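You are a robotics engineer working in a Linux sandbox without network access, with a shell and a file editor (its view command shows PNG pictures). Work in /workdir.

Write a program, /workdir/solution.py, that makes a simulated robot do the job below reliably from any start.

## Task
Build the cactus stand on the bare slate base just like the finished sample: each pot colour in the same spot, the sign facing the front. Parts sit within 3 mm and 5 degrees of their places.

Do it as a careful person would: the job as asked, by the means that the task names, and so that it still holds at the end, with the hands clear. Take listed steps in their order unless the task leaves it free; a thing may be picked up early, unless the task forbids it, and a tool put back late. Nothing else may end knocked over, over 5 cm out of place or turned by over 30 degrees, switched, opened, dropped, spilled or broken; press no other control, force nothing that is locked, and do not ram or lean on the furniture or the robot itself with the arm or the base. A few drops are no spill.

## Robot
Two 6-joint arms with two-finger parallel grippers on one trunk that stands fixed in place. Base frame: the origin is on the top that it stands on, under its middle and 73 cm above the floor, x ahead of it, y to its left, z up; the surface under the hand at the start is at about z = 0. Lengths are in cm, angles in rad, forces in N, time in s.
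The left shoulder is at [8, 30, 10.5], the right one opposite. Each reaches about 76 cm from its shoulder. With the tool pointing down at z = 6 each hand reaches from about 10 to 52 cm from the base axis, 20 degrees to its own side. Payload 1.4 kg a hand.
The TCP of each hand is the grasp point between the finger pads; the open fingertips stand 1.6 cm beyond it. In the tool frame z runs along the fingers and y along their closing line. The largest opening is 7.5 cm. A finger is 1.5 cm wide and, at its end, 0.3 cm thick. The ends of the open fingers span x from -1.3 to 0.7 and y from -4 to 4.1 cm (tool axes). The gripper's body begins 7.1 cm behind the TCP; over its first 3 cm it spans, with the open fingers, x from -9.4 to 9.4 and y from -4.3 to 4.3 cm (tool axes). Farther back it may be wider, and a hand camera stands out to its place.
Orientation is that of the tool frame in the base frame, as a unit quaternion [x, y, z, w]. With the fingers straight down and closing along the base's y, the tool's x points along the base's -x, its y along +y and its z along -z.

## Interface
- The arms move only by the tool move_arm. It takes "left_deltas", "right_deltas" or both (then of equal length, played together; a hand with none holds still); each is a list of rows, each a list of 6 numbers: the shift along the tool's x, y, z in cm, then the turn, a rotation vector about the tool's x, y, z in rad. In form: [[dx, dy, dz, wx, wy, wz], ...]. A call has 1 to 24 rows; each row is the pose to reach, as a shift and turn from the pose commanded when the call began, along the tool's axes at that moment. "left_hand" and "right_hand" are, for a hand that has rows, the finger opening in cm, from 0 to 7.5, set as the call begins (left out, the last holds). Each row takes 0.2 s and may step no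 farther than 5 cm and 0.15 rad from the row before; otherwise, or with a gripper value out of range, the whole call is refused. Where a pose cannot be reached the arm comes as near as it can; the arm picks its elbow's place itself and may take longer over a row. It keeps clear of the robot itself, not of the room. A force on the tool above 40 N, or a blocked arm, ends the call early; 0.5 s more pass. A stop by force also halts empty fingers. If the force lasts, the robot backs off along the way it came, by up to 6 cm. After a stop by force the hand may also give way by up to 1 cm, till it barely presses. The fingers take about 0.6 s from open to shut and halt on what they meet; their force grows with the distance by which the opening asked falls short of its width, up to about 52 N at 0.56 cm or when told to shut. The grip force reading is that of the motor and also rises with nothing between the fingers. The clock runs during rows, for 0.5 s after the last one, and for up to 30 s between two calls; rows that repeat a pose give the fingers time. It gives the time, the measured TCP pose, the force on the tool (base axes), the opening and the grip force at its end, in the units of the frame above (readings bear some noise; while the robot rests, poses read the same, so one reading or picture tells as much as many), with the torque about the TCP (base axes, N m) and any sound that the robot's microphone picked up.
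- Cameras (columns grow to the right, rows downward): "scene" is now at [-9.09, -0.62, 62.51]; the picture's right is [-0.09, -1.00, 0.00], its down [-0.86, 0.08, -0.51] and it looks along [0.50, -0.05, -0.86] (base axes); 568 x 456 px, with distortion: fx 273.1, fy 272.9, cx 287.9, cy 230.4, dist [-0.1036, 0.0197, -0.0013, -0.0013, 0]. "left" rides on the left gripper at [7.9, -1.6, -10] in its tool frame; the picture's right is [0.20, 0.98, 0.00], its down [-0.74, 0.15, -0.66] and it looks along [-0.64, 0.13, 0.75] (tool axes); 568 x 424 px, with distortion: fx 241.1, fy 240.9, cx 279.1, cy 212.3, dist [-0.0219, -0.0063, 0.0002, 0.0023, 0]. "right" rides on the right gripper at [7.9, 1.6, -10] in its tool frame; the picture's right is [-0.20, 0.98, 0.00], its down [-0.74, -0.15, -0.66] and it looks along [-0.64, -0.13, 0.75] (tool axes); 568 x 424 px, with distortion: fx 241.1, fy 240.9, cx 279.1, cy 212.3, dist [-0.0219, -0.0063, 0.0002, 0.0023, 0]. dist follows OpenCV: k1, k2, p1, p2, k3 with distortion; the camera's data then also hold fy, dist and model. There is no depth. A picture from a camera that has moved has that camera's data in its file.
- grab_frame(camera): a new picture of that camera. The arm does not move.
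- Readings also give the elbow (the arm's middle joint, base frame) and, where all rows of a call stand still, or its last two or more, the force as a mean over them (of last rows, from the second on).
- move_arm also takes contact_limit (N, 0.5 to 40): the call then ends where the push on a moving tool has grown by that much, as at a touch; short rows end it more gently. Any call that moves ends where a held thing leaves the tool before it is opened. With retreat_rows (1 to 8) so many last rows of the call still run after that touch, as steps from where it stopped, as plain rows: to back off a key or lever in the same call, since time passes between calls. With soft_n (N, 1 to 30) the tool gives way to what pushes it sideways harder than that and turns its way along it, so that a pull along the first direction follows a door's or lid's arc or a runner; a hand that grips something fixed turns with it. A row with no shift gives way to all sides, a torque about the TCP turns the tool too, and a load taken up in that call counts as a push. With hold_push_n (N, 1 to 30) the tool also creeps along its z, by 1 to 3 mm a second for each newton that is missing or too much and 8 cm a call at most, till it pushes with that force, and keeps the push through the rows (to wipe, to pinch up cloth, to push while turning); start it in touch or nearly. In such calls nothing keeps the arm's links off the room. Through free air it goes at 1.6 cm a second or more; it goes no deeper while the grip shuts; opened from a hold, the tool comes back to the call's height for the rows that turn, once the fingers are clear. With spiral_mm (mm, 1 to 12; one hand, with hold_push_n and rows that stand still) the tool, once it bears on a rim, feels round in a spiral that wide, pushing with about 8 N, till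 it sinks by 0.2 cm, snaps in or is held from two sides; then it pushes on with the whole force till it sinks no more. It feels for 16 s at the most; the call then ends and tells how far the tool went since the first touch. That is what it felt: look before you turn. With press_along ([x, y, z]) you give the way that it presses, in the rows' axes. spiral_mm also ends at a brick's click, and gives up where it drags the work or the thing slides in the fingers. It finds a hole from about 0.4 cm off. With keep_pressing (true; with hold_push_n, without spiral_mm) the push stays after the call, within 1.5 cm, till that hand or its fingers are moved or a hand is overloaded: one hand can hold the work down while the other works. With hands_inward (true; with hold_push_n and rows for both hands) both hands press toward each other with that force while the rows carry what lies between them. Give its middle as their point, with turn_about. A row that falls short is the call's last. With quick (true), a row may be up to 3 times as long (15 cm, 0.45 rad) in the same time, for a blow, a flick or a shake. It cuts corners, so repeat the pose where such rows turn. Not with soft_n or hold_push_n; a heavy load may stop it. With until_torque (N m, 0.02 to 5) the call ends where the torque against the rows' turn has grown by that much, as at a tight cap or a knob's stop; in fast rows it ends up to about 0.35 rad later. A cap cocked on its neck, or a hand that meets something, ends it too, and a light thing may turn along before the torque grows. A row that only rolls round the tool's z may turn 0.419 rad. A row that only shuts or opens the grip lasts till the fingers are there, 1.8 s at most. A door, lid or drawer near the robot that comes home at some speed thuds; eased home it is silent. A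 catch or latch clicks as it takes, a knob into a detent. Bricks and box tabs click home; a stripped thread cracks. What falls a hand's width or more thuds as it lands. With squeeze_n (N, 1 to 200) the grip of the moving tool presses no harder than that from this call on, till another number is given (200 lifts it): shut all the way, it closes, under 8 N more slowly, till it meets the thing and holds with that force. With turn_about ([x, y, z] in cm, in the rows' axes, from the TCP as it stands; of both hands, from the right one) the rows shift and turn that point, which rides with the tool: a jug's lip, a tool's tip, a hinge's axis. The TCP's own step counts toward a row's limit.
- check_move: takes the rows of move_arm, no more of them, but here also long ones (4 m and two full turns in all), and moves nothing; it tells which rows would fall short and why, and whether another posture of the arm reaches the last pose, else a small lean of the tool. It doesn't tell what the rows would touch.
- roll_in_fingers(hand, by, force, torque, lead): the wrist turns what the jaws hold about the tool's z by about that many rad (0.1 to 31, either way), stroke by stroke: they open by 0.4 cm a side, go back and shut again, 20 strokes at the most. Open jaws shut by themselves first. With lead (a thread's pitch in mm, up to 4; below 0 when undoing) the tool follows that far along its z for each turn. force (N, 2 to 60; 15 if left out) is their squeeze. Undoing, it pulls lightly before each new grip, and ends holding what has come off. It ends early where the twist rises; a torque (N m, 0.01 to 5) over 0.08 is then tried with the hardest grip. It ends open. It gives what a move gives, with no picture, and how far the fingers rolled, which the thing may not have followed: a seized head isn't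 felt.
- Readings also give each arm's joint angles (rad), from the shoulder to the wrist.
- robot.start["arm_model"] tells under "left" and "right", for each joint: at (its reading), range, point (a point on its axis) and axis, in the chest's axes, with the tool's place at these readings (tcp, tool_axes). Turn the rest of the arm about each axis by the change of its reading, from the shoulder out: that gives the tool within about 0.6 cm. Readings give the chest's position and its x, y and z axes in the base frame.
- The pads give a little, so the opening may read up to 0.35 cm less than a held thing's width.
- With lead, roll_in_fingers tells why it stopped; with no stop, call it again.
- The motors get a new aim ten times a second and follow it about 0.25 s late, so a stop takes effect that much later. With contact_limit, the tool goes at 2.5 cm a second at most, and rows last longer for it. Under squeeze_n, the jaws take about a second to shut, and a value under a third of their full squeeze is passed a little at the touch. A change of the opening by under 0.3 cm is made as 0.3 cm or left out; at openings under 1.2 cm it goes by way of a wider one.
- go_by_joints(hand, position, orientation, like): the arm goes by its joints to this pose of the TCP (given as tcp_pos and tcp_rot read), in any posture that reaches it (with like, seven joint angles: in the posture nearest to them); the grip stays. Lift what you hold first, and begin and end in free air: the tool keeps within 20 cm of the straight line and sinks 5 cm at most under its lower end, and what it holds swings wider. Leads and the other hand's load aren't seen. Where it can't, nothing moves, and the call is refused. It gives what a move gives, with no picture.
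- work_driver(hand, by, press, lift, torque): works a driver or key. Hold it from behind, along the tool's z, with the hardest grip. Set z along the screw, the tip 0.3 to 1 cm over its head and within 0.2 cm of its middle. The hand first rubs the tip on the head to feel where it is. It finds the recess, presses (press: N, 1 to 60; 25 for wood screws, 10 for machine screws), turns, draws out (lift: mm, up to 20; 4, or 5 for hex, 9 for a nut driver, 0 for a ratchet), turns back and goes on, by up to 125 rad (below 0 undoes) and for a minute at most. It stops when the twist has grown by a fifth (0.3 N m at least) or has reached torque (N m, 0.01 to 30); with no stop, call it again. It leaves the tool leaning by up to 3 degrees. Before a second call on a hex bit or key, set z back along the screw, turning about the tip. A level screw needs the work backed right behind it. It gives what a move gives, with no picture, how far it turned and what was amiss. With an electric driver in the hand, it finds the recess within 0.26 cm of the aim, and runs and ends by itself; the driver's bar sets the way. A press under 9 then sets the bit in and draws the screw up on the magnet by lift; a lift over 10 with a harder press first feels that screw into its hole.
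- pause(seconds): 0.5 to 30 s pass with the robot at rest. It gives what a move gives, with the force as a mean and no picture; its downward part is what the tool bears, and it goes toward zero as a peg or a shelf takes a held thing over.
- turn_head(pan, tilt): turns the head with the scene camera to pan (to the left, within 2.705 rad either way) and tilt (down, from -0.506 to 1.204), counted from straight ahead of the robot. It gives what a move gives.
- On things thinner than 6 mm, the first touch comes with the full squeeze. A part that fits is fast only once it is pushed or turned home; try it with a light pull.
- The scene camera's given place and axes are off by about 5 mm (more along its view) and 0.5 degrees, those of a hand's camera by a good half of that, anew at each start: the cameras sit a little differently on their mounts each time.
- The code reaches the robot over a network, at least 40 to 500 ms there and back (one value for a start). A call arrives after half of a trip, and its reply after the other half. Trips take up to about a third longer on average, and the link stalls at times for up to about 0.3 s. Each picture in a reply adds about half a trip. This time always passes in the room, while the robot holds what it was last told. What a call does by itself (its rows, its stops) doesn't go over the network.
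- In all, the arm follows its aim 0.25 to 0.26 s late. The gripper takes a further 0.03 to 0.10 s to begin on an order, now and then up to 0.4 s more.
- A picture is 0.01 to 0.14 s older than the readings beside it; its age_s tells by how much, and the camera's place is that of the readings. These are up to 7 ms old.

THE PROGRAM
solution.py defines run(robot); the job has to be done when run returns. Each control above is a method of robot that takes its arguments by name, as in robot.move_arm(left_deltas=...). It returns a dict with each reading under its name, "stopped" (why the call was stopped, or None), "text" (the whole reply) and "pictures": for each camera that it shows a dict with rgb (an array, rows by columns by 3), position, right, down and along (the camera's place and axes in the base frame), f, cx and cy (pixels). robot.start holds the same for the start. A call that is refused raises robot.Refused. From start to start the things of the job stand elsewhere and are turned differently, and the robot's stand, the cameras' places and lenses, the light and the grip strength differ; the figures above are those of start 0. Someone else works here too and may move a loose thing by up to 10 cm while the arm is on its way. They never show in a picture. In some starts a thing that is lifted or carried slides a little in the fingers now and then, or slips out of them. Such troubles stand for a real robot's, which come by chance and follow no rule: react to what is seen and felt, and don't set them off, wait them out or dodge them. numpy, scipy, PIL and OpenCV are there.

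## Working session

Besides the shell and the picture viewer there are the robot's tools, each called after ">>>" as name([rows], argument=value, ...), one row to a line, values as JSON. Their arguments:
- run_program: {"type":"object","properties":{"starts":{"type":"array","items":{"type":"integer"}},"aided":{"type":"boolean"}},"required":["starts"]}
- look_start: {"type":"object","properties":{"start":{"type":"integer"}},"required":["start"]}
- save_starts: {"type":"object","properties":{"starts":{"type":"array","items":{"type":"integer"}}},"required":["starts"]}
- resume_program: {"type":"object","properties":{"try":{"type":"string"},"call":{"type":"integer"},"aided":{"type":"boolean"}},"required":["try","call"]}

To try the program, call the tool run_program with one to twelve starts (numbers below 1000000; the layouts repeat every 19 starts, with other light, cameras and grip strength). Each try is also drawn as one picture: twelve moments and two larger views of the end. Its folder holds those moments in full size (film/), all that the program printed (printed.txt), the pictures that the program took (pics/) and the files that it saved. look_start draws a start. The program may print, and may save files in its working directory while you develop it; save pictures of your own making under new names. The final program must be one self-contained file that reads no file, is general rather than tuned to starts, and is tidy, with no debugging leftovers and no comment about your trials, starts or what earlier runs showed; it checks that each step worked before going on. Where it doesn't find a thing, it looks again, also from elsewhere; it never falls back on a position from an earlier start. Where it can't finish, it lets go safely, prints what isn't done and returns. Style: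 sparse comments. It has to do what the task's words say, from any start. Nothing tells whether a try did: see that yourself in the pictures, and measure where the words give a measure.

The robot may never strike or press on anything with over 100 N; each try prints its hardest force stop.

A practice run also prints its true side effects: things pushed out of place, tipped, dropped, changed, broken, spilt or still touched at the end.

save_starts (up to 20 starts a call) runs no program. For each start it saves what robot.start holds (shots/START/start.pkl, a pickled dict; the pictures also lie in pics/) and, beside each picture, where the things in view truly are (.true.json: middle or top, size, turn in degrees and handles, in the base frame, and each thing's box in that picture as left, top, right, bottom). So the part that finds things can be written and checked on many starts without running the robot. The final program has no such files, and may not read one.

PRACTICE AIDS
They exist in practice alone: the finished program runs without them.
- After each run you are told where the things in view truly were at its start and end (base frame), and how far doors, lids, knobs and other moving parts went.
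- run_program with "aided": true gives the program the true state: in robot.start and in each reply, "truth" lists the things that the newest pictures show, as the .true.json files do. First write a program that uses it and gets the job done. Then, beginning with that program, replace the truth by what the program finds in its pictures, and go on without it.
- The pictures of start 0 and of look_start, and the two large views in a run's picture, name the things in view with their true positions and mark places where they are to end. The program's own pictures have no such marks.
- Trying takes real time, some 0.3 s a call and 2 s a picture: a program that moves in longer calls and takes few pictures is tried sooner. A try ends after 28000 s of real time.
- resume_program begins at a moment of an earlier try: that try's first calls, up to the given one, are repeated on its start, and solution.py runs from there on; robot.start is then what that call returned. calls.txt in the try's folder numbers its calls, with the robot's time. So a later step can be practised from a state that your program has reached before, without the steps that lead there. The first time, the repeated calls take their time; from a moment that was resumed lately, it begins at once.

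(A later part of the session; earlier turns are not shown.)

```bash
cd /workdir && sed -n 1060,1580p tmp/final.py
```

```text
    along = np.clip((P - joints[1]) @ upper / (upper @ upper), 0, 1)
    foot = (np.c_[P[:, 0], np.abs(P[:, 1]), P[:, 2]] - np.abs(joints[0]) * [1, 1, 0]) @ FOOT[:, :3].T + FOOT[:, 3]
    return (np.min([np.hypot(P[:, 0] + 0.145 * P[:, 2], P[:, 1]) - 5.4,
                    np.linalg.norm(P - joints[1] - along[:, None] * upper, axis=1) - 4.85,
                    np.hypot(P[:, 0] - joints[0, 0] - 1.2, P[:, 1] + 1.05 * joints[0, 1]) - 5.9,
                    foot.max(1) - 2.0], 0) - balls[:, 3]).min()


def clearance(arm, q, bodies, opening, load=None, floor=0.0):
    balls = arm_points(arm, q, opening, load)
    return min(distance(balls, bodies), (balls[:, 2] - balls[:, 3]).min() - floor, 3 * own_room(arm, q, opening))


def resample(arm, corners, step, turn):
    """Joint path through corners in steps of about so many cm or rad, slow at both ends."""
    path = np.vstack([corners[:1]] + [np.linspace(a, b, 9)[1:] for a, b in zip(corners, corners[1:])])
    poses = [arm.chain(q)[0] for q in path]
    gaps = np.array([gap(a, b) for a, b in zip(poses, poses[1:])])
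    length = np.maximum(np.linalg.norm(gaps[:, :3], axis=1) / step, np.linalg.norm(gaps[:, 3:], axis=1) / turn)
    length = np.r_[0, np.cumsum(length + 1e-6)]
    n = int(length[-1]) + 3
    pace = np.minimum(1, np.minimum(np.arange(1, n + 1) / 2, np.arange(n, 0, -1) / 3))
    at = np.cumsum(pace) / pace.sum() * length[-1]
    return np.array([np.interp(at, length, path[:, j]) for j in range(6)]).T


def route(arm, start, goal, bodies, opening, load, margin):
    """Corners of a joint path from start to goal that keeps the margin, over the top if need be."""
    def room(q):
        return clearance(arm, q, bodies, opening, load)

    def lowest(q):
        balls = arm_points(arm, q, opening, load)
        return (balls[:, 2] - balls[:, 3]).min()

    def climb(q, height, back):
        T, out = arm.tool_at(q), [q]
        rise = height - T[2, 3]
        for s in np.linspace(0, 1, 2 + int(rise / 4))[1:] if rise > 0.5 else ():
            way = EZ - back * (T[:3, 2] - T[2, 2] * EZ)
            out.append(arm.solve(shifted(T, s * rise * way), out[-1])[0])
        return out

    ends = [(arm.tool_at(q)[:3, 3], room(q), lowest(q)) for q in (start, goal)]
    top = max(end[0][2] for end in ends)
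    best = (-9, None)
    for height in [0, top, top + 3] + [h for h in (9, 12, 15, 18, 21, 24, 28, 32) if h > top + 4]:
        for back in (0, 0.7, -0.8) if height else (0,):
            corners = climb(start, height, back) + climb(goal, height, back)[::-1]
            worst = 9
            for q in resample(arm, corners, 1.2, 0.08):
                at = arm.tool_at(q)[:3, 3]
                need = min([margin] + [0.7 * free - 0.1 + 0.1 * np.linalg.norm(at - p) for p, free, _ in ends])
                high = min([OVERHEAD] + [low - 1 + 0.7 * np.linalg.norm((at - p)[:2]) for p, _, low in ends])
                worst = min(worst, room(q) - need, lowest(q) - high)
                if worst < best[0]:
                    break
            if worst >= 0:
                return corners
            best = max(best, (worst, corners), key=lambda b: b[0])
    return best[1] if best[0] > -0.5 * margin else None


# ---------------------------------------------------------------- calibration

def looking_at(arm, target, axes, span, below=20 * DEG):
    """Tool pose whose camera has the target at that span, below the fingers."""
    ray = axes @ arm.mount[:3, :3] @ np.array([0, -np.sin(below), np.cos(below)])
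    return pose(target - span * ray - axes @ arm.mount[:3, 3], axes)


def seat_camera(arm, views):
    """Finds where the camera sits, from how it shows the fingers."""
    found = []
    for view in views:
        fingers = arm.fingers()
        if search(view, [fingers], (), spread(0.3, 0.05), False, 0.7, 2, 14) > 0.5:
            found.append(fingers.T[:3, 3])
    if found:
        arm.mount = inv(pose(np.median(found, 0), arm.mount[:3, :3].T))


class Calibration:
    """Fits an arm's errors to where its camera was seen to be over the base."""
    NOISE = np.diag(np.r_[[0.04] * 3, [0.12 * DEG] * 3] ** 2)

    def __init__(self, arm, base):
        self.arm, self.base, self.shots, self.H = arm, base.copy(), [], np.diag(1 / UNUSUAL ** 2)

    def slopes(self, q):
        T, *near = [inv(self.base) @ self.arm.tool_at(q, self.arm.errors + d) @ self.arm.mount
                    for d in np.eye(25, 24, -1) * 1e-5]
        return T, np.array([gap(T, N) for N in near]).T / 1e-5

    def doubt(self, q):
        J = self.slopes(q)[1]
        return J @ np.linalg.solve(self.H, J.T) + self.NOISE

    def choose(self, candidates, count):
        slopes, H, chosen = [self.slopes(q)[1] for q in candidates], self.H.copy(), []
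        W = np.linalg.inv(self.NOISE)
        for _ in range(min(count, len(candidates))):
            gain = [-np.inf if k in chosen else np.linalg.slogdet(H + J.T @ W @ J)[1] for k, J in enumerate(slopes)]
            chosen.append(int(np.argmax(gain)))
            H += slopes[chosen[-1]].T @ W @ slopes[chosen[-1]]
        return [candidates[k] for k in chosen]

    def add(self, camera, cov):
        self.shots.append((self.arm.q, camera, np.linalg.inv(cov + self.NOISE)))
        for again in (0, 1, 1):
            self.H, pull = np.diag(1 / UNUSUAL ** 2), (USUAL - self.arm.errors) / UNUSUAL ** 2
            for q, seen, W in self.shots:
                T, J = self.slopes(q)
                e = gap(T, seen)
                W = W / (1 + again * (e @ W @ e) / 64)
                self.H, pull = self.H + J.T @ W @ J, pull + J.T @ W @ e
            self.arm.errors = self.arm.errors + np.linalg.solve(self.H, pull)


# ---------------------------------------------------------------- the bench: what is where, and getting about

REST = np.array([-0.8, 0.05, 1.35, 1.45, 1.57, 0.0])


class Bench:
    def __init__(self, robot):
        self.robot = robot
        self.arms = self.left, self.right = Arm(robot, "left"), Arm(robot, "right")
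        self.things, self.built, self.calibrated = {}, {}, []
        self.furniture = [Body(post_shape(2.3, 70), pose(R=rot(-0.145 * EY))), Body(post_shape(4.5, 5), pose())]
        self.furniture += [Body(post_shape(4.5, 16), flat_pose(*arm.points[0, :2], 0)) for arm in self.arms]

    @property
    def base(self):
        return self.things["base"]

    def loose(self, shape):
        return [b for b in self.things.values() if b.shape is shape and b not in self.built.values()]

    def obstacles(self, *skip):
        return self.furniture + [b for b in self.things.values() if b not in skip]

    def other(self, arm):
        return self.arms[arm is self.left]

    def travel(self, arm, goal, margin=1.5, opening=None, alone=True):
        """Goes to joint angles around everything known; if alone, the other arm is parked first."""
        if alone:
            self.park(self.other(arm))
        load = arm.load and (arm.load.shape, arm.mount @ arm.load.T)
        bodies = self.obstacles() + [self.other(arm).as_body()]
        corners = route(arm, arm.q, goal, bodies, max(arm.width, opening or 0), load, margin)
        if corners is None:
            raise Blocked(f"no free way for the {arm.name} hand")
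        arm.follow(resample(arm, corners, *((2.5, 0.09) if load else (3.5, 0.11))), opening)

    def vantages(self, arm, subjects, spans, leans):
        """Joint angles at which the camera, with open fingers, tells where the subjects are, the best first."""
        partner = self.other(arm).as_body()
        sunk = Body(partner.shape, shifted(partner.T, -2.5 * EZ))
        fingers = Body(gripper_shape(arm.side, 7.5), inv(arm.mount), rides=True)
        scene = list(dict.fromkeys([fingers, partner, *subjects, *self.things.values()]))
        centre = np.mean([apply(b.T, b.shape.centre) for b in subjects], 0)
        away, view, found = centre - arm.points[0], copy.copy(arm.lens), []
        for turn, lean, span in itertools.product(range(-120, 121, 20), leans, spans):
            axes = tool_axes(np.arctan2(away[1], away[0]) + turn * DEG, lean * DEG)
            q, off = arm.solve(looking_at(arm, centre, axes, span, 16 * DEG), margin=0.08)
            if off > 3 or clearance(arm, q, self.obstacles(), 7.5, floor=3) < 2.5 or \
                    distance(arm_points(arm, q, 7.5, None), [partner, sunk]) < 3.5:
                continue
            view.T, cost = arm.tool_at(q) @ arm.mount, 0.002 * np.abs(q - arm.q).max()
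            for b in subjects:
                e = outline(view, b, scene, 0.5)
                J, weight = edge_slopes(view, b, e)[0], np.minimum(e["size"] / 3, 1.5) / (1 + 4 * (e["kind"] == CREASE))
                known = spread(1, 10) if b.info is None else b.info
                left = np.diag(np.linalg.inv(J.T @ (J * weight[:, None]) + known))
                cost += np.sqrt(left[:3].sum() + 16 * left[3:].sum() * (b.shape is not POT))
                if b.info is not None:
                    cost += 0.15 * (1 - len(J) / max(len(outline(view, b, [b])["P"]), 1))
            found.append((cost, q))
        return [q for _, q in sorted(found, key=lambda f: f[0])]

    def turn_to(self, arm, subjects, spans, tried, leans=(15, 30, 45)):
        """Takes the camera to a view of the subjects that isn't among those tried; false if there is none."""
        fresh = (q for q in self.vantages(arm, subjects, spans, leans)
                 if all(a is not arm or np.abs(q - old).max() > 0.25 for a, old in tried))
        for q in itertools.islice(fresh, 4):
            tried.append((arm, q))
            with contextlib.suppress(Blocked):
                self.travel(arm, q, 2.5, 7.5, alone=False)
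                return True
        return False

    def look_over(self, subjects, spans, tried, leans=(15, 30, 45)):
        """Parks one arm and turns the other, the nearer if it can, to the subjects; gives that arm."""
        for arm in sorted(self.calibrated, key=lambda arm: np.linalg.norm(subjects[0].T[:3, 3] - arm.points[0])):
            self.park(self.other(arm))
            if self.turn_to(arm, subjects, spans, tried, leans):
                return arm
        return None

    def park(self, arm):
        if np.abs(arm.q - REST).max() > 0.2:
            self.travel(arm, REST, 2.0, alone=False)

    def clear_view(self):
        for arm in self.arms:
            back = arm.solve(pose(arm.points[0] * [1, 1, 0] + [22, 0, 15], tool_axes(0, 5 * DEG)), arm.q)[0]
            arm.follow(resample(arm, [arm.q, back, REST], 3.5, 0.11))

    def calibrate(self, arm):
        """Learns an arm's errors from pictures of the bare base; true if enough of them showed it."""
        base, arm.errors = self.base, USUAL.copy()
        cal, centre = Calibration(arm, base.T), apply(base.T, BASE_TOP * EZ)
        away = centre - arm.points[0]
        heading, candidates = np.arctan2(away[1], away[0]), []
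        for turn, lean, bend, span in itertools.product((0, -45, 45, -95, 95), (-10, 10, 30), (5, 25, 40), (19, 25)):
            axes = rot(EZ * heading) @ rot(-EY * bend * DEG) @ tool_axes(turn * DEG, lean * DEG)
            goal = looking_at(arm, centre, axes, span)
            if goal[2, 3] > 7:
                q, off = arm.solve(goal, margin=0.1)
                if off < 0.1 and clearance(arm, q, self.obstacles(), 7.5, floor=2.5) > 3:
                    candidates.append(q)
        plan, views = cal.choose(candidates, 8), []
        while plan:
            q = plan.pop(int(np.argmin([np.abs(q - arm.q).max() for q in plan])))
            self.travel(arm, q, 3.0, 7.5)
            view = arm.picture()
            if not views:
                seat_camera(arm, [view])
                view.T = arm.tool @ arm.mount
            views.append(view)
            info = np.linalg.inv(cal.doubt(arm.q) * 1.5 + np.linalg.inv(spread(0.1, 0.3)))
            others = [arm.fingers()] + [b for b in self.things.values() if b is not base]
            score = search(view, [base], others, info, True, 0.85, 12, 24 if len(cal.shots) > 2 else 48)
            if score > 0.7:
                cal.add(inv(base.T) @ view.T, view.cov)
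            if len(views) - len(cal.shots) > 3:
                break
        return len(cal.shots) > 4


# ---------------------------------------------------------------- finding the parts and reading the sample

POT_PLACES = [("pot", level, side) for level in (2, 1, 0) for side in (1, -1)]
PLACES = [("panel", 1), ("panel", -1), ("board", 0), ("board", 1), ("board", 2)] + POT_PLACES + [("sign",)]


def describe(place):
    what, *at = place
    level = [("low", "middle", "top")[at[0]]] if what in ("board", "pot") else []
    side = ["left" if at[-1] > 0 else "right"] if what in ("panel", "pot") else []
    return " ".join(level + side + [what])


def pocket(stand, place):
    _, level, side = place
    return stand @ pose((SLOT_X + STEP_X[level], side * POCKET_Y, BASE_TOP + STEP_Z[level] + BOARD_TOP - POCKET))


def apart(A, B):
    return np.linalg.norm(A[:2, 3] - B[:2, 3])


class Survey(Bench):
    def __init__(self, robot):
        super().__init__(robot)
        self.count, self.wanted, self.empty, self.racked = 0, {}, [], []

    def add(self, name, shape, T):
        if shape in (PANEL, BOARD, POT):
            self.count += 1
            name = f"{name} {self.count}"
        body = self.things[name] = Body(shape, T, name=name)
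        return body

    def due(self, what):
        return [place for place in PLACES if place[0] == what and place not in self.built]

    def overviews(self):
        """Pictures of the table from more and more places."""
        for arm in self.arms:
            self.park(arm)
        for pan, tilt in ((-0.15, 0.95), (-0.45, 0.85), (0.2, 1.05)):
            self.robot.turn_head(pan=pan, tilt=tilt)
            yield View(self.robot.grab_frame(camera="scene")["pictures"]["scene"]), []
        behind_shoulders = [arm.points[0, :2] + (8, -7 * arm.side) for arm in (self.right, self.left)]
        for spot in [behind_shoulders[0], (24, -22), (42, -26), (20, 4), (36, 6), (52, -6), behind_shoulders[1]]:
            arm = self.look_over([Body(POT, flat_pose(*spot, 0))], (25, 31), [], (-5, 8, 20))
            if arm:
                yield arm.picture(), [arm.fingers()]

    @staticmethod
    def covered(view, point, bodies):
        return not view.inside(view.project(point), 8) or hidden(view, apply(inv(view.T), [point]), bodies)[0]

    def chart_fixtures(self, chart):
        if "rack" not in self.things:
            for _, T in chart.find(rack_pattern(), 40, 0.58)[:1]:
                self.furniture += [Body(NEIGHBOURS, T), Body(POSTER, nudge(T, [7.7, 13.8, 0, 0, 0.48, 0]))]
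                self.racked = [self.add("panel", PANEL, nudge(T, [0, y, RACK_TOP, 0, 0, 0])) for y in (RACK_Y, -RACK_Y)]
                self.racked += [self.add("rack", RACK, T), *self.furniture[-2:]]
        if "holder" not in self.things:
            for _, T in chart.find(holder_pattern(), 40, 0.62)[:1]:
                self.add("holder", HOLDER, T)
                self.add("sign", SIGN, shifted(T, HOLDER_FLOOR * EZ))

    def chart_base(self, chart):
        panels, levels = ([place[1] for place in self.built if place[0] == what] for what in ("panel", "board"))
        for _, T in chart.find(stand_pattern(panels, levels), 60, 0.45 if self.built else 0.68):
            if "base" not in self.things:
                self.add("base", BASE, T)
            elif apart(T, self.base.T) > 13 or "sample" in self.things and apart(T, self.things["sample"].T) < 6:
                continue
            elif apart(T, self.base.T) > 1.5 or abs(yaw_of(inv(T) @ self.base.T)) > 6 * DEG:
                shift = T @ inv(self.base.T)
                for b in [self.base, *self.built.values()]:
                    b.T = shift @ b.T
            else:
                return
            if not self.built:
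                search(chart.view, [self.base], (), spread([0.3, 0.3, 0.01], [0.01, 0.01, 2]), False, 0.6, 0)
            return

    def chart_loose(self, view, hiders, name, shape, found, count):
        """Takes the best finds as the loose parts of a kind; what was known of one that hasn't moved is kept."""
        def misses(T):
            return sum(s is shape and apart(T, E) < 1.5 for s, E in self.empty)

        hiders = hiders or [arm.as_body() for arm in self.arms]
        old = self.loose(shape)
        screens = hiders + [b for b in self.things.values() if b not in old]
        kept = [b for b in old if b.tint is not None or
                not b.missed and (b.T[2, 3] > 2 or self.covered(view, b.T[:3, 3] + EZ, screens))]
        for b in old:
            if b not in kept:
                del self.things[b.name]
        for _, T in sorted(found, key=lambda f: 0.3 * misses(f[1]) - f[0]):
            top = T[:3, 3] + (POT_TOP if shape is POT else BOARD_TOP) * EZ
            if len(kept) < count and not self.covered(view, top, hiders + list(self.things.values())) \
                    and distance(np.r_[T[:3, 3], 0.8][None], self.obstacles()) > 0 and misses(T) < 2:
                same = [b for b in old if b not in kept and not b.missed and apart(b.T, T) < 1.5 and
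                        (shape is POT or abs(np.sin(yaw_of(inv(T) @ b.T))) < 0.15)]
                kept.append(same[0] if same else self.add(name, shape, T))
                self.things[kept[-1].name] = kept[-1]

    def chart_sample(self, chart):
        known = [b for b in self.things.values() if b.shape not in (SAMPLE, POT)]
        for _, T in chart.find(stand_pattern((1, -1), (0, 1, 2)), 60, 0.42):
            if distance(np.c_[apply(T, circle(0, 0, 0.5, 4, 8)), np.ones(8)], known) > 0:
                if "sample" not in self.things or apart(T, self.things["sample"].T) > 2:
                    self.add("sample", SAMPLE, T)
                return

    def count_due(self, shape):
        """How many loose parts of a shape there should be."""
        held = sum(bool(arm.load) and arm.load.shape is shape for arm in self.arms)
        return len(self.due("pot" if shape is POT else "board")) - held

    def missing(self, needs):
        short = {name: len(self.loose(S)) < self.count_due(S) for name, S in (("boards", BOARD), ("pots", POT))}
        return [name for name in needs if short.get(name, name not in self.things)]

    def survey(self, *needs):
        """Looks over the table until the needed things are found."""
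        for view, hiders in self.overviews():
            chart, boards, pots = Chart(view), self.count_due(BOARD), self.count_due(POT)
            self.chart_fixtures(chart)
            self.chart_base(chart)
            found = chart.find(board_pattern(), 90, 0.42)
            self.chart_loose(view, hiders, "board", BOARD, [f for f in found if f[0] > 0.49], boards)
            self.chart_sample(chart)
            self.chart_loose(view, hiders, "board", BOARD, found, boards)
            self.chart_loose(view, hiders, "pot", POT, chart.find_pots(0.45), pots and pots + 2)
            if not self.missing(needs):
                return
        raise Trouble(f"the {' and the '.join(self.missing(needs))} can't be found")

    def find(self, *needs):
        if self.missing(needs):
            self.survey(*needs)

    def base_stayed(self):
        view, seen = next(self.overviews())[0], Body(BASE, self.base.T.copy())
        score = search(view, [seen], (), spread([0.3, 0.3, 0.01], [0.01, 0.01, 2]), False, 0.6, 0)
        return score > 0.45 and np.linalg.norm(gap(self.base.T, seen.T) * [1, 1, 1, 8, 8, 8]) < 0.6

    def face(self, stand, skip=0):
        """Puts a hand's camera before a stand, and gives that arm."""
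        found = []
        for arm, turn, lean, span in itertools.product(self.calibrated, (0, 15, -15, 30, -30), (30, 22, 38), (26, 31)):
            axes = tool_axes(yaw_of(stand) + turn * DEG, lean * DEG)
            q, off = arm.solve(looking_at(arm, apply(stand, 7.5 * EZ), axes, span, 22 * DEG), margin=0.08)
            if off < 1 and clearance(arm, q, self.obstacles(), 7.5, floor=4) > 3:
                found.append((abs(turn) / 15 + abs(lean - 30) / 8 + span / 4 + abs(q[0]), arm, q))
        if not found:
            raise Trouble("no hand can look at the stand from the front")
        _, arm, q = sorted(found, key=lambda f: f[0])[min(3 * skip, len(found) - 1)]
        self.travel(arm, q, 2.5, 7.5)
        return arm

    def read_sample(self):
        """Notes which colour of pot stands in each place."""
        for attempt in range(4):
            sample = self.things["sample"]
            arm = self.face(sample.T, attempt)
            view, before = arm.picture(), sample.T
            score = search(view, [sample], [arm.fingers()], spread([1, 1, 0.3], [0.7, 0.7, 3.5]), False, 0.8, 8, 32)
            pots = [Body(POT, pocket(sample.T, place), name="pot") for place in POT_PLACES]
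            tints = np.array([pot_tint(view, pot) for pot in pots])
            if score > 0.6 and pdist(tints).min() > 0.2:
                self.wanted = dict(zip(POT_PLACES, tints))
                return
            sample.T = before
            self.survey("sample")
        raise Trouble("the sample can't be read")

    def inspect_pots(self):
        """Looks closely at what may be pots, for their colours, until there are enough."""
        tried = []
        for _ in range(12):
            known = [b for b in self.loose(POT) if b.tint is not None]
            pending = [b for b in self.loose(POT) if b.tint is None]
            if len(known) >= self.count_due(POT):
                for b in pending:
                    del self.things[b.name]
                return
            if not pending:
                self.survey("pots")
                continue
            group = [b for b in pending[:6 - len(known)] if apart(b.T, pending[0].T) < 11] or pending[:1]
            arm = self.look_over(group, (20, 25), tried)
            if arm:
                self.inspect(arm, pending)
            if pending[0].tint is None:
                self.empty.append((POT, self.things.pop(pending[0].name).T))
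        raise Trouble("not all pots can be found")

    def inspect(self, arm, pots):
        view = arm.picture()
        for pot in pots:
            before, others = pot.T, [arm.fingers()] + [b for b in self.things.values() if b is not pot]
            eye = inv(pot.in_camera(view))[:3, 3]
            if np.linalg.norm(eye) < 33 and len(outline(view, pot, others, 0.5)["P"]) > 0.85 * len(POT.points(eye)[0]):
                score = search(view, [pot], others, spread([0.6, 0.6, 0.25], [0.1, 0.1, 0.01]), False, 0.85, 4, 20)
                if score > 0.5 and all(apart(pot.T, b.T) > 1.8 for b in self.loose(POT) if b.tint is not None):
                    pot.tint, pot.missed = pot_tint(view, pot), 0
                else:
                    pot.T = before

    def pot_for(self, place):
        """The loose pot that matches the sample's pot in that place."""
        self.inspect_pots()
        places, pots = self.due("pot"), self.loose(POT)
        rows, columns = linear_sum_assignment(cdist([self.wanted[p] for p in places], [b.tint for b in pots]) ** 2)
        return pots[columns[list(rows).index(places.index(place))]]


# ---------------------------------------------------------------- putting a part in its place

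class Placing:
    def __init__(self, job, arm, place, turn):
        self.job, self.arm, self.place, self.turn = job, arm, place, turn
        self.kind = KINDS[arm.load.shape]
        self.helped, self.doubt, self.tried = False, 1.0, []

    def seat(self, rise=0.0):
        return self.job.seat(self.place) @ flat_pose(0, 0, self.turn, rise)

    def goal(self, rise):
        """The tool's pose with the part so far above its seat."""
        return self.seat(rise) @ inv(self.arm.mount @ self.arm.load.T)

    def hover(self):
        """The tool's pose with the part above its seat and well before the next step."""
        return shifted(self.goal(0), self.job.base.T[:3, :3] @ self.kind.hover)

    def entry(self, rise=0.0):
        return self.seat(rise) @ pose(self.kind.entry)

    def error(self):
        """Where the part's leading end is, from its seat."""
        return gap(self.entry(), self.job.held(self.arm).T @ pose(self.kind.entry))

    def look(self, doubt=0.1):
        job, arm = self.job, self.arm
        if not job.watch_stand(arm, doubt) and not job.watch_stand(arm, 1.0):
            raise Trouble("the stand isn't where it was")
        if self.helped:
            self.doubt = 0.0 if job.watch_aside(arm, self.doubt) else 1.0

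    def call_helper(self):
        """Has the other hand look on from the side, from another place each time."""
        job, arm = self.job, self.arm
        if arm.load.shape is not BOARD:
            self.helped |= job.turn_to(job.other(arm), [job.held(arm, 1), job.base], (19, 24, 30, 36), self.tried)
            self.doubt = 0.0 if self.helped and job.watch_aside(arm, 1.0) else 1.0

    def above(self, rim, rise):
        """The pose from which the shoulder alone brings the part down onto a rim."""
        q = self.arm.solve(self.goal(rim), self.arm.q)[0]
        q[1] += rise / self.arm.levers(self.entry(rim)[:3, 3])[1]
        return self.arm.tool_at(q)

    def check_room(self):
        """A part that has shifted in the fingers may need the hand where there is no room for it."""
        arm = self.arm
        q, off = arm.solve(self.goal(0), arm.q)
        if off > 0.25 or distance(arm_points(arm, q, arm.width, None), self.job.obstacles()) < -0.15:
            raise Trouble(f"the {arm.load.name} has shifted in the fingers")

    def align(self, rim):
        arm, tolerance = self.arm, np.array(self.kind.put)
        self.check_room()
        arm.glide(self.above(rim, 0.35), 0.7)
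        for _ in range(3):
            self.look()
            self.check_room()
            if self.error()[2] > rim + 1.1:
                arm.glide(shifted(arm.tool, 0.6 * EZ), 0.4)
                arm.glide(self.hover(), 0.7)
```

```bash
cd /workdir && sed -n 1580,2113p tmp/final.py
```

```text
                arm.glide(self.hover(), 0.7)
                return False
            if arm.settle(self.above(rim, 0.25), self.entry(rim), 1.3 * tolerance, 0) < 1:
                return True
            left = arm.settle(self.above(rim, 0.25), self.entry(rim), tolerance)
        return left < 4

    def tap(self, rim):
        """Lets the part down onto a rim, ever more firmly; true if it goes past."""
        arm, point = self.arm, self.entry(rim)[:3, 3]
        q = arm.motor.copy()
        q[1] -= (self.error()[2] - rim + 0.15 * (self.kind.shape is POT)) / arm.levers(point)[1]
        for forces in [f for f in ((0, 1.5), (3, 4), (5.5, 7)) if f[1] <= self.kind.firm]:
            arm.send([q + arm.bearing(point, force) for force in forces])
            if self.error()[2] < rim - 0.22 - 0.025 * forces[1]:
                return True
        return False

    def press(self):
        """Pushes the part home; true if it is seen to sit there."""
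        arm, kind, point = self.arm, self.kind, self.entry()[:3, 3]
        for force, slack in ((0.45 * kind.firm, 0.2), (kind.firm, min(0.4, 0.45 * kind.rims[-1]))):
            path = arm.line(self.goal(0), pace=0.3)
            if path is None:
                return False
            arm.send([q + arm.bearing(point, f) for q, f in zip(path, np.linspace(1, force, len(path)))])
            self.look()
            e = self.error()
            if e[2] + np.abs(e[3:5]) @ kind.reach < slack:
                return True
        return False

    def rise_to(self, height):
        if self.error()[2] < height - 0.25:
            self.arm.glide(shifted(self.arm.tool, (height - self.error()[2]) * EZ), 0.4)

    def insert(self):
        rims = self.kind.rims
        for attempt in range(12):
            self.rise_to(rims[0] + 0.35)
            if attempt % 4 == 0:
                self.call_helper()
            aligned = self.align(rims[0])
            past = aligned and self.tap(rims[0])
            if past and len(rims) > 1:
                rims = rims[1:]
            elif past and self.press():
                return
            else:
                rims = [rim for rim in self.kind.rims if self.error()[2] > rim - 0.45] or self.kind.rims[-1:]
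        raise Trouble(f"the {self.arm.load.name} doesn't go in")

    def run(self):
        job, arm = self.job, self.arm
        job.attempt = (arm, self.goal(0))
        job.travel(arm, arm.solve(self.hover())[0])
        self.look(1.0)
        try:
            self.insert()
        except Trouble:
            self.rise_to(self.kind.lift)
            raise
        job.let_go(arm, self.seat(), self.place)
        job.confirm([self.place], arm)


# ---------------------------------------------------------------- taking and placing

class Kind:
    """How a kind of part is held and put in place."""

    def __init__(self, shape, across, width, opening, tip, leans, rims, entry, reach, take, put, squeeze):
        self.shape, self.across, self.width, self.opening, self.tip = shape, across, width, opening, np.array(tip)
        self.leans, self.rims, self.entry, self.reach = leans, rims, np.array(entry, float), np.array(reach)
        self.take, self.put, self.squeeze, self.lift = take, put, squeeze, rims[0] + 0.6
        self.room, self.firm = (0.7, 4) if shape is POT else (1.2, 9)
        self.hover = np.array({BOARD: (-1.3, 0, 1.2), POT: (-0.8, 0, 1.5)}.get(shape, (0, 0, 1.5))) + rims[0] * EZ
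        self.edge_on = width < 1

    def grasps(self):
        """Poses of the tool in the part's frame, each with a cost and an opening, the best first."""
        spots = {BOARD: [(cost + tight, y * EY, self.opening - 0.5 * tight) for tight in (0, 1.8)
                         for cost, y in ((0, 0), (1.1, 1.8), (1.1, -1.8), (7, 4.5), (7, -4.5))],
                 SIGN: [(0.6 * abs(y), y * EY, self.opening) for y in (0, 2, -2, 4, -4)],
                 POT: [(0, 0.22 * EZ, self.opening), (2, (0.3, 0, 0.15), 3.0), (2, (-0.3, 0, 0.1), 3.0)]}
        found = []
        for rank, lean in enumerate(np.array(self.leans) * DEG):
            for yaw in (0,) if self.across == 1 else (np.pi / 2, -np.pi / 2):
                axes = tool_axes(yaw, lean)
                for cost, aside, opening in spots.get(self.shape, [(0, 0, self.opening)]):
                    tip = self.tip + aside + 0.55 * abs(np.sin(lean)) * (self.shape is not POT) * EZ
                    found.append((cost + 0.3 * min(rank, 7), pose(tip - 1.6 * axes[:, 2], axes), opening))
        return sorted(found, key=lambda f: f[0])

    def fills(self, opening):
        return -0.25 < opening - self.width < 0.2

    def held(self, load, loose, depth):
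        """How well a load's pose is known: tightly along the closing line, to depth along the line of sight."""
        axis, pinch = np.arange(3) == self.across, self.tip + 0.6 * EZ
        shift, turn = (0.02, 0.2) if self.edge_on else (0.05, 1.0)
        cov = np.linalg.inv(spread(np.where(axis, shift, 0.12 * loose), np.where(axis, 1.5 * loose, turn)))
        sight = unit((pinch - inv(load.T)[:3, 3]) * ~axis)
        cov[:3, :3] += (depth ** 2 - (0.12 * loose) ** 2) * np.outer(sight, sight)
        lever = np.eye(6)
        lever[:3, 3:] = np.cross(np.eye(3), pinch)
        return np.linalg.inv(lever @ cov @ lever.T)

    def pinched(self, within):
        """The part's pose in the tool's frame once the fingers have centred and squared it."""
        closing = within[:3, self.across] * np.sign(within[1, self.across])
        tip = apply(within, self.tip)
        return pose(tip * [1, 0, 1], rot(np.cross(closing, EY))) @ pose(-tip) @ within


KINDS = {
    PANEL: Kind(PANEL, 1, 0.4, 2.4, (0.6, 0, 3.4), (20, 27, 13, 34, 41), [TONGUE], (0, 0, -TONGUE), (0, 3),
                (0.25, 0.1, 0.25, 1.2, 1.5, 1.2), (0.045, 0.04, 0.15, 1.2, 0.7, 0.4), 200),
    BOARD: Kind(BOARD, 0, 3.0, 4.6, (0, 0, 0.14), (14, 20, 7, 26, 0, 33, -8, 40, 47), [TAB], (0, 0, 0), (5, 0),
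                (0.2, 0.3, 0.06, 1.5, 1.0, 2.0), (0.05, 0.04, 0.15, 0.7, 1.2, 0.35), 200),
    SIGN: Kind(SIGN, 0, 0.4, 2.0, (0, 0, 1.1), (20, 26, 14, 32, 38, 46), [FORK + NOTCH, FORK], (0, 0, 0), (5, 0),
               (0.1, 0.25, 0.15, 1.2, 1.2, 1.2), (0.05, 0.04, 0.15, 0.7, 1.2, 0.35), 200),
    POT: Kind(POT, 1, 2.0, 3.8, (0, 0, 1.2), (24, 19, 29, 14, 35, 8, 42, 0, 47, -8, -16, -27), [POCKET], (0, 0, 0),
              (0, 0), (0.1, 0.12, 0.12, 1.5, 1.5, 6), (0.06, 0.06, 0.12, 1.5, 1.5, 6), 20),
}


Plan = collections.namedtuple("Plan", "cost arm grasp opening start turn")


def backed(T, span, back=1.0):
    """The tool's pose drawn up and back by span."""
    return shifted(T, span * unit(EZ - back * (T[:3, 2] - T[2, 2] * EZ) / (1 - T[2, 2])))


class Job(Survey):
    def __init__(self, robot):
        super().__init__(robot)
        self.failed, self.attempt, self.workplace = [], None, None

    def seat(self, place):
        """Where the part for this place belongs, by the parts that bear it."""
        what, *at = place
        if what == "panel":
            return nudge(self.base.T, [SLOT_X, at[0] * SLOT_Y, BASE_TOP, 0, 0, 0])
        if what == "pot":
            board = self.built["board", at[0]].T
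            side = at[1] * np.sign(board[:3, 1] @ self.base.T[:3, 1])
            return pose(apply(board, (0, side * POCKET_Y, BOARD_TOP - POCKET)), self.base.T[:3, :3])
        x, z, up = (STEP_X[at[0]], STEP_Z[at[0]], TAB) if what == "board" else \
            (POST_X, POST_Z - FORK - NOTCH, FORK + NOTCH)
        left, right = (apply(self.built["panel", side].T, (x, 0, z + up)) for side in (1, -1))
        upright = self.base.T[:3, 2]
        ahead = unit(np.cross(left - right, upright))
        return pose((left + right) / 2 - up * upright, frame(ahead, np.cross(upright, ahead), upright))

    def stance(self, arm, goal, part, opening):
        """Cost of taking or leaving a part with the tool at goal; infinite if it can't be done."""
        kind, q, worst = KINDS[part.shape], None, 9
        cost = 0.02 * max(0, np.linalg.norm(goal[:2, 3] - arm.points[0, :2]) - 35)
        for T in (T for a, T in self.failed if a is arm):
            cost += 3 * np.exp(-np.sum((gap(goal, T) * [1, 1, 1, 6, 6, 6]) ** 2) / 8)
        for rise in (0, kind.lift):
            q, off = arm.solve(shifted(goal, rise * EZ), q)
            own = own_room(arm, q, opening)
            if off > 0.05 or own < 0.05:
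                return np.inf
            spare = np.minimum(q - arm.limits[:, 0], arm.limits[:, 1] - q)
            cost += 1.5 * (np.maximum(0, 1 - spare / 0.15) ** 2).sum() + 2 * max(0, 1 - q[2] / 0.8)
            cost += max(0, 1 - own / 2.5) ** 2 + 4 * max(0, 1 - own) ** 2
            worst = min(worst, distance(arm_points(arm, q, opening, None), self.obstacles(part)))
        return np.inf if worst < 0.15 else cost + 4 * max(0, 1 - worst / kind.room) ** 2

    def stand_off(self, arm, goal, span, opening):
        """Joint angles that put the hand about span away from a pose, with room round it."""
        found = []
        for rank, (part, back) in enumerate(itertools.product((1, 0.7, 0.45), (1, 0, -0.6))):
            q, off = arm.solve(backed(goal, part * span, back))
            if off < 0.25 * span:
                room = clearance(arm, q, self.obstacles(), opening)
                found.append((min(room, 0.1 * span) - 0.02 * rank, q))
        room, q = max(found, key=lambda f: f[0], default=(-1, None))
        if room < -0.1:
            raise Blocked(f"no room for the {arm.name} hand")
        return q

    def plan(self, part, start, seat, limit=np.inf):
        """The best way to bring a part from one pose to another; None if each costs more than limit."""
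        def cheapest(T, turns, price, budget):
            found = (np.inf, 0)
            for turn in sorted(turns, key=abs):
                if price * abs(turn) < min(budget, found[0]):
                    cost = self.stance(arm, T @ flat_pose(0, 0, turn) @ grasp, part, opening)
                    found = min(found, (cost + price * abs(turn), turn))
            return found

        best, pot = None, part.shape is POT
        for (cost, grasp, opening), arm in itertools.product(KINDS[part.shape].grasps(), self.arms):
            if pot:
                away = start[:3, 3] - arm.points[0]
                start = flat_pose(*start[:2, 3], np.arctan2(away[1], away[0]), start[2, 3])
            turns = np.arange(-120, 121, 10) * DEG if pot else [0, np.pi] if part.shape is BOARD else [0]
            ends = [0] if not pot else turns[::2] if seat[2, 3] < 1 else np.arange(-30, 31, 15) * DEG
            put, turn = cheapest(seat, ends, 1.0, limit - cost)
            if cost + put >= limit:
                continue
            take, spin = cheapest(start, turns, 0.5 * pot, limit - cost - put)
            if cost + put + take < limit:
                limit = cost + put + take
                best = Plan(limit, arm, grasp, opening, start @ flat_pose(0, 0, spin), turn)
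        return best

    def watch_part(self, arm, part, doubt, need=None):
        """Finds a loose part near where it should be; doubt is 1 for a first look."""
        view = arm.picture()
        before, others = part.T.copy(), [arm.fingers()] + [b for b in self.things.values() if b is not part]
        turn = 0.01 if part.shape is POT else 0.3 + 3 * doubt
        tilt = 0.1 if part.shape is POT else 0.5
        lean = 0.5 + 1.5 * doubt if part.shape is PANEL else tilt
        along = 0.1 + (0.15 if part.shape is SIGN and part.studied else 0.6) * doubt
        info = spread([0.1 + 0.6 * doubt, along, 0.1 + 0.15 * doubt], [lean, tilt, turn])
        need = need or (0.4 if KINDS[part.shape].edge_on else 0.5)
        score = search(view, [part], others, info, False, need + 0.25, *((6, 40) if doubt > 0.5 else (1, 14)))
        if score < need:
            part.T = before
        return score >= need

    def study(self, part, *mates):
        """Looks at a part from where its pose shows best; its mates stand fixed to it."""
        tried, before = [], part.T
        for _ in range(3):
            arm = self.look_over([part], (20, 26), tried)
            part.studied = bool(arm) and self.watch_part(arm, part, 1.0, 0.6)
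            if part.studied:
                shift = flat_pose(*part.T[:2, 3], yaw_of(part.T)) @ inv(flat_pose(*before[:2, 3], yaw_of(before)))
                for b in mates:
                    b.T, b.studied = shift @ b.T, True
                return

    def take(self, part, plan):
        kind, arm, grasp, part.T = KINDS[part.shape], plan.arm, plan.grasp, plan.start
        self.attempt = (arm, part.T @ grasp)
        for span, doubt in ((7.0, 0.45 if part.studied and kind.edge_on else 1.0), (2.5, 0.15)):
            self.travel(arm, self.stand_off(arm, part.T @ grasp, span, plan.opening), 0.3 * span - 0.25, plan.opening)
            if not self.watch_part(arm, part, doubt):
                part.tint, part.studied, part.missed = None, False, part.missed + 1
                self.empty.append((part.shape, part.T))
                raise Trouble(f"the {part.name} isn't where it was")
        tip = pose(apply(part.T, kind.tip), part.T[:3, :3])
        for span in (1.4, 0.3) if plan.opening < kind.opening else (0.3,):
            arm.glide(backed(part.T @ grasp, span + 0.1), 0.8)
            arm.settle(backed(part.T @ grasp, span), tip, np.array(kind.take) * [1, 1, 3, 1, 1, 1], 4)
            self.watch_part(arm, part, 0.05)
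        if arm.settle(part.T @ grasp, tip, kind.take) > 3.5:
            raise Trouble(f"the fingers don't get round the {part.name}")
        within = inv(arm.tool) @ part.T
        arm.grip(0, squeeze_n=kind.squeeze)
        if not kind.fills(arm.width):
            arm.grip(plan.opening)
            arm.glide(backed(arm.tool, 2.5))
            raise Trouble(f"the {part.name} wasn't gripped")
        del self.things[part.name]
        arm.load = Body(part.shape, inv(arm.mount) @ kind.pinched(within), rides=True, name=part.name)
        arm.load.tint, arm.taken = part.tint, (part.T, arm.load.T)
        arm.glide(shifted(arm.tool, kind.lift * EZ), 0.5)
        self.watch_load(arm, arm.picture())

    def watch_load(self, arm, view):
        """Finds the part in the fingers, as far as the hand's own camera can tell."""
        load, kind = arm.load, KINDS[arm.load.shape]
        if not kind.fills(arm.width):
            raise Trouble(f"the {load.name} has slipped out")
        before = inv(arm.mount) @ kind.pinched(arm.mount @ load.T)
        others, best = [arm.fingers()] + list(self.things.values()), (0.4, before)
        for loose, tries, bar in ((0.1, 0, 0),) if kind.edge_on else ((1, 0, 0), (5, 5, 0.12)):
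            if best[0] < 0.72:
                load.T = before.copy()
                info = kind.held(load, loose, 0.02 if load.shape is POT else 0.12 * loose)
                score = search(view, [load], others, info, False, 0.72, tries, 40)
                best = max(best, (score - bar, load.T), key=lambda b: b[0])
        load.T = best[1]

    def frame_parts(self):
        return [self.base] + [b for b in self.built.values() if b.shape is not POT]

    def find_stand(self, view, hiders, doubt):
        """Moves the view to where it must be to show the stand so."""
        told, parts = view.T.copy(), self.frame_parts()
        others = hiders + [b for b in self.things.values() if b not in parts]
        info = spread(0.12 + 0.4 * doubt, 0.3 + 0.7 * doubt)
        score = search(view, parts, others, info, True, 0.75, 5, 32 if doubt > 0.5 else 14)
        if score > 0.55:
            for b in parts[1:]:
                b.info = spread(0.02, [0.6 if b.shape is PANEL else 0.1, 0.1, 0.15]) if b.shape is not BOARD else \
                    spread([0.03, 0.05, 0.02], 0.2)
            fit(view, parts, others, info, (4, 3, 2), told)
            for b in parts:
                b.info = None
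        return score > 0.55

    def watch_stand(self, arm, doubt, view=None):
        """Finds the stand, and the part in the hand, in one picture."""
        view = view or arm.picture()
        if arm.load:
            self.watch_load(arm, view)
        told = arm.tool @ arm.mount
        view.T = told.copy()
        found = self.find_stand(view, [arm.fingers()] + [arm.load] * bool(arm.load), doubt)
        if found:
            shift = told @ inv(view.T)
            for b in [self.base, *self.built.values()]:
                b.T = shift @ b.T
        view.T = told
        return found

    def held(self, arm, doubt=0.0):
        """The part in the hand as a thing in the room; doubt is 1 until it has been seen from the side."""
        load, kind = arm.load, KINDS[arm.load.shape]
        info = kind.held(load, 1 + 0.7 * doubt, 0.15 + 0.45 * doubt) if kind.edge_on else \
            kind.held(load, 0.4, 0.12 + 0.25 * doubt)
        return Body(load.shape, arm.tool @ arm.mount @ load.T, info, name=load.name)

    def watch_aside(self, arm, doubt):
        """The other hand's camera tells how far the part is from this hand's camera."""
        helper, part = self.other(arm), self.held(arm, doubt)
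        view, hiders = helper.picture(), [helper.fingers(), arm.as_body()]
        if not self.find_stand(view, hiders + [part], 1.0):
            return False
        before, info, found = part.T, part.info, []
        for along in (0, 1.3, -1.3, 2.6, -2.6) if doubt and part.shape is SIGN else (0,):
            part.T = before @ pose(along * EY)
            score = search(view, [part], hiders + list(self.things.values()), info, False, 0.85,
                           8 if doubt and not along else 3)
            found.append((score - 0.03 * abs(along), part.T))
        score, part.T = max(found, key=lambda f: f[0])
        if score > 0.55:
            arm.load.T = inv(arm.tool @ arm.mount) @ part.T
        return score > 0.55

    def lower(self, arm, T):
        """Sets the part in the hand down at a pose on the table, or back into its slot."""
        def goal(rise):
            return shifted(T @ inv(arm.mount @ arm.load.T), rise * EZ)

        kind = KINDS[arm.load.shape]
        self.travel(arm, arm.solve(goal(kind.lift + 1))[0], 1.0)
        self.watch_load(arm, arm.picture())
        if arm.line(goal(0)) is None:
            arm.load.T = arm.taken[1]
        rise, tolerance = (kind.lift, kind.put) if kind.edge_on else (0.35, (0.4, 0.4, 0.2, 1.5, 1.5, 5))
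        arm.glide(goal(rise + 0.15), 0.6)
        arm.settle(goal(rise), T, tolerance, 3)
        arm.send([q + arm.bearing(T[:3, 3], 1.5) for q in arm.line(goal(0), pace=0.2) or [arm.q]])
        self.let_go(arm, T)

    def let_go(self, arm, T, place=None):
        part = self.things[arm.load.name] = Body(arm.load.shape, T, name=arm.load.name)
        part.tint = arm.load.tint
        if place:
            self.built[place] = part
        arm.send([arm.motor - 0.7 * (part.shape is POT) * arm.bearing(T[:3, 3], 0)])
        arm.grip(KINDS[part.shape].width + 1.2)
        arm.load = None
        arm.glide(backed(arm.tool, 1.0), 0.5)
        self.travel(arm, self.stand_off(arm, arm.tool, 3.0, arm.width), 0.3)

    def put_back(self, arm):
        origin, within = arm.taken
        if KINDS[arm.load.shape].edge_on:
            arm.load.T = within
        self.lower(arm, origin)

    def relay(self, part, place):
        """Moves a part to a spot from which it can be brought to its place."""
        points = load_points(part.shape)
        spots = [flat_pose(x, y, yaw) for x in np.arange(18, 40, 3.0) for y in np.arange(-36, 18, 3.0)
                 for yaw in ((0,) if part.shape is POT else (0, 0.7, -0.7))]
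        spots = [T for T in spots if self.workplace.find_simplex(apply(T, points)[:, :2]).min() >= 0 and
                 distance(np.c_[apply(T, points), np.zeros(len(points))], self.obstacles(part)) > 2.5]
        spots.sort(key=lambda T: apart(T, part.T) + apart(T, self.base.T) - T[0, 3])
        spots = (T for T in spots[:40:2] if self.plan(part, T, self.seat(place), 3))
        plans = [(self.plan(part, part.T, T), T) for T in itertools.islice(spots, 3)]
        plans = sorted((p for p in plans if p[0]), key=lambda p: p[0].cost)
        if not plans or KINDS[part.shape].edge_on:
            raise Trouble(f"no way to take the {part.name}")
        plan, T = plans[0]
        self.take(part, plan)
        self.lower(plan.arm, T @ flat_pose(0, 0, plan.turn))

    def candidates(self, place):
        """The parts that would do for a place, in the order to try them."""
        def effort(board):
            plan = self.plan(board, board.T, self.seat(("board", 2)))
            return plan.cost if plan else 99

        if place[0] == "pot":
            return [self.pot_for(place)]
        if place[0] == "board":
            boards = self.loose(BOARD)
            return sorted(boards, key=effort, reverse=True) if len(boards) > 1 else boards
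        return sorted(self.loose(PANEL if place[0] == "panel" else SIGN), key=lambda b: -b.T[1, 3])

    def fetch(self, place):
        """Takes a part for the place; gives the arm, and the turn that the part is to have there."""
        for attempt in range(7):
            parts = self.candidates(place)
            if not parts:
                raise Trouble(f"no {place[0]} can be found")
            try:
                if KINDS[parts[0].shape].edge_on and not parts[0].studied:
                    self.study(parts[0])
                for part in parts:
                    plan = self.plan(part, part.T, self.seat(place), 7 if part.shape in (POT, BOARD) else np.inf)
                    if plan:
                        self.take(part, plan)
                        return plan.arm, plan.turn
                if attempt and parts[0].studied or attempt > 1:
                    self.relay(parts[0], place)
                else:
                    self.study(parts[0])
            except Blocked:
                if any(arm.load for arm in self.arms):
                    raise
                self.failed.append(self.attempt)
        raise Trouble(f"no way to bring a {place[0]}")

    def seen_seated(self, arm, places, doubted):
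        """Those of the places whose parts this hand's camera shows sitting in them."""
        view, good = arm.picture(), []
        for place in places if self.watch_stand(arm, 0.6, view) else ():
            part = self.built[place]
            seen = Body(part.shape, part.T.copy(), name=part.name)
            others = [arm.fingers()] + [b for b in self.things.values() if b is not part]
            turns = {POT: (2, 2, 0.01), SIGN: (2, 0.2, 1)}.get(part.shape, (2, 2, 1))
            score = search(view, [seen], others, spread(0.15, turns), False, 0.75, 2, 14)
            off = gap(part.T, seen.T)
            if score > (0.67 if doubted and part.shape is POT else 0.55) and \
                    np.linalg.norm(off[:3] / [0.55, 0.55, 0.32]) < 1 and np.linalg.norm(off[3:]) < 4 * DEG:
                good.append(place)
        return good

    def confirm(self, places, arm=None):
        """Looks, from several sides if need be, whether parts sit in their places; any that doesn't is loose again."""
        tried = []
        for looks in range(4):
            arm = arm or self.look_over([self.built[place] for place in places], (20, 25, 30), tried)
            if not arm:
                break
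            good = self.seen_seated(arm, places, looks > 0)
            places, arm = [place for place in places if place not in good], None
            if not places:
                return
        names = [self.built.pop(place).name for place in places]
        raise Trouble(f"not seen in its place: {', '.join(names)}")

    def recover(self):
        """Frees the hands after a step that failed, and looks over the table again."""
        for arm in self.arms:
            if arm.load and not KINDS[arm.load.shape].fills(arm.width):
                arm.load = None
            if arm.load and not KINDS[arm.load.shape].edge_on:
                self.put_back(arm)
        self.survey("base", "boards", "pots")

    def fill(self, place):
        arm = turn = None
        for attempt in range(8):
            try:
                if attempt:
                    self.recover()
                if place in self.built:
                    return self.confirm([place])
                if not (arm and arm.load):
                    arm, turn = self.fetch(place)
                return Placing(self, arm, place, turn).run()
            except (Trouble, self.robot.Refused) as trouble:
                print(f"{describe(place)}: {trouble}")
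                self.failed += [self.attempt] * bool(self.attempt)
                self.attempt = None
        raise Trouble(f"the {describe(place)} couldn't be put in its place")

    def calibrate_arms(self):
        for arm in self.arms:
            self.find("base")
            if arm not in self.calibrated:
                if not (self.calibrate(arm) and self.base_stayed()):
                    del self.things["base"]
                    raise Trouble(f"the {arm.name} hand's camera doesn't find the base where it was")
                self.calibrated.append(arm)

    def prepare(self):
        for step in (self.clear_view, lambda: self.find("base", "rack", "sample"), self.calibrate_arms,
                     lambda: self.find("holder", "boards"), self.read_sample, self.inspect_pots,
                     lambda: self.study(*self.racked), lambda: self.study(self.things["sign"], self.things["holder"])):
            for left in (3, 2, 1, 0):
                try:
                    step()
                    break
                except (Trouble, self.robot.Refused) as trouble:
                    if not left:
                        raise
                    print(f"Trying again: {trouble}")
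        corners = np.vstack([apply(b.T, b.shape.corners)[:, :2] for b in self.things.values()])
        self.workplace = Delaunay(corners)

    def build(self):
        for _ in range(3):
            for place in PLACES:
                if place not in self.built:
                    self.fill(place)
            try:
                return self.confirm(POT_PLACES + [("sign",)])
            except Trouble as trouble:
                print(trouble)

    def finish(self):
        """Puts back what is still held, parks the arms and tells what isn't done."""
        for arm in sorted(self.arms, key=lambda arm: not arm.load) * 3:
            with contextlib.suppress(Trouble, self.robot.Refused):
                if arm.load and KINDS[arm.load.shape].fills(arm.width):
                    self.put_back(arm)
                self.park(arm)
        missing = [describe(place) for place in PLACES if place not in self.built]
        print(f"Not done: {', '.join(missing)}." if missing else "The stand is built.")


def run(robot):
    job = Job(robot)
    try:
        job.prepare()
        job.build()
    except (Trouble, robot.Refused) as trouble:
        print(f"Giving up: {trouble}")
    job.finish()
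```

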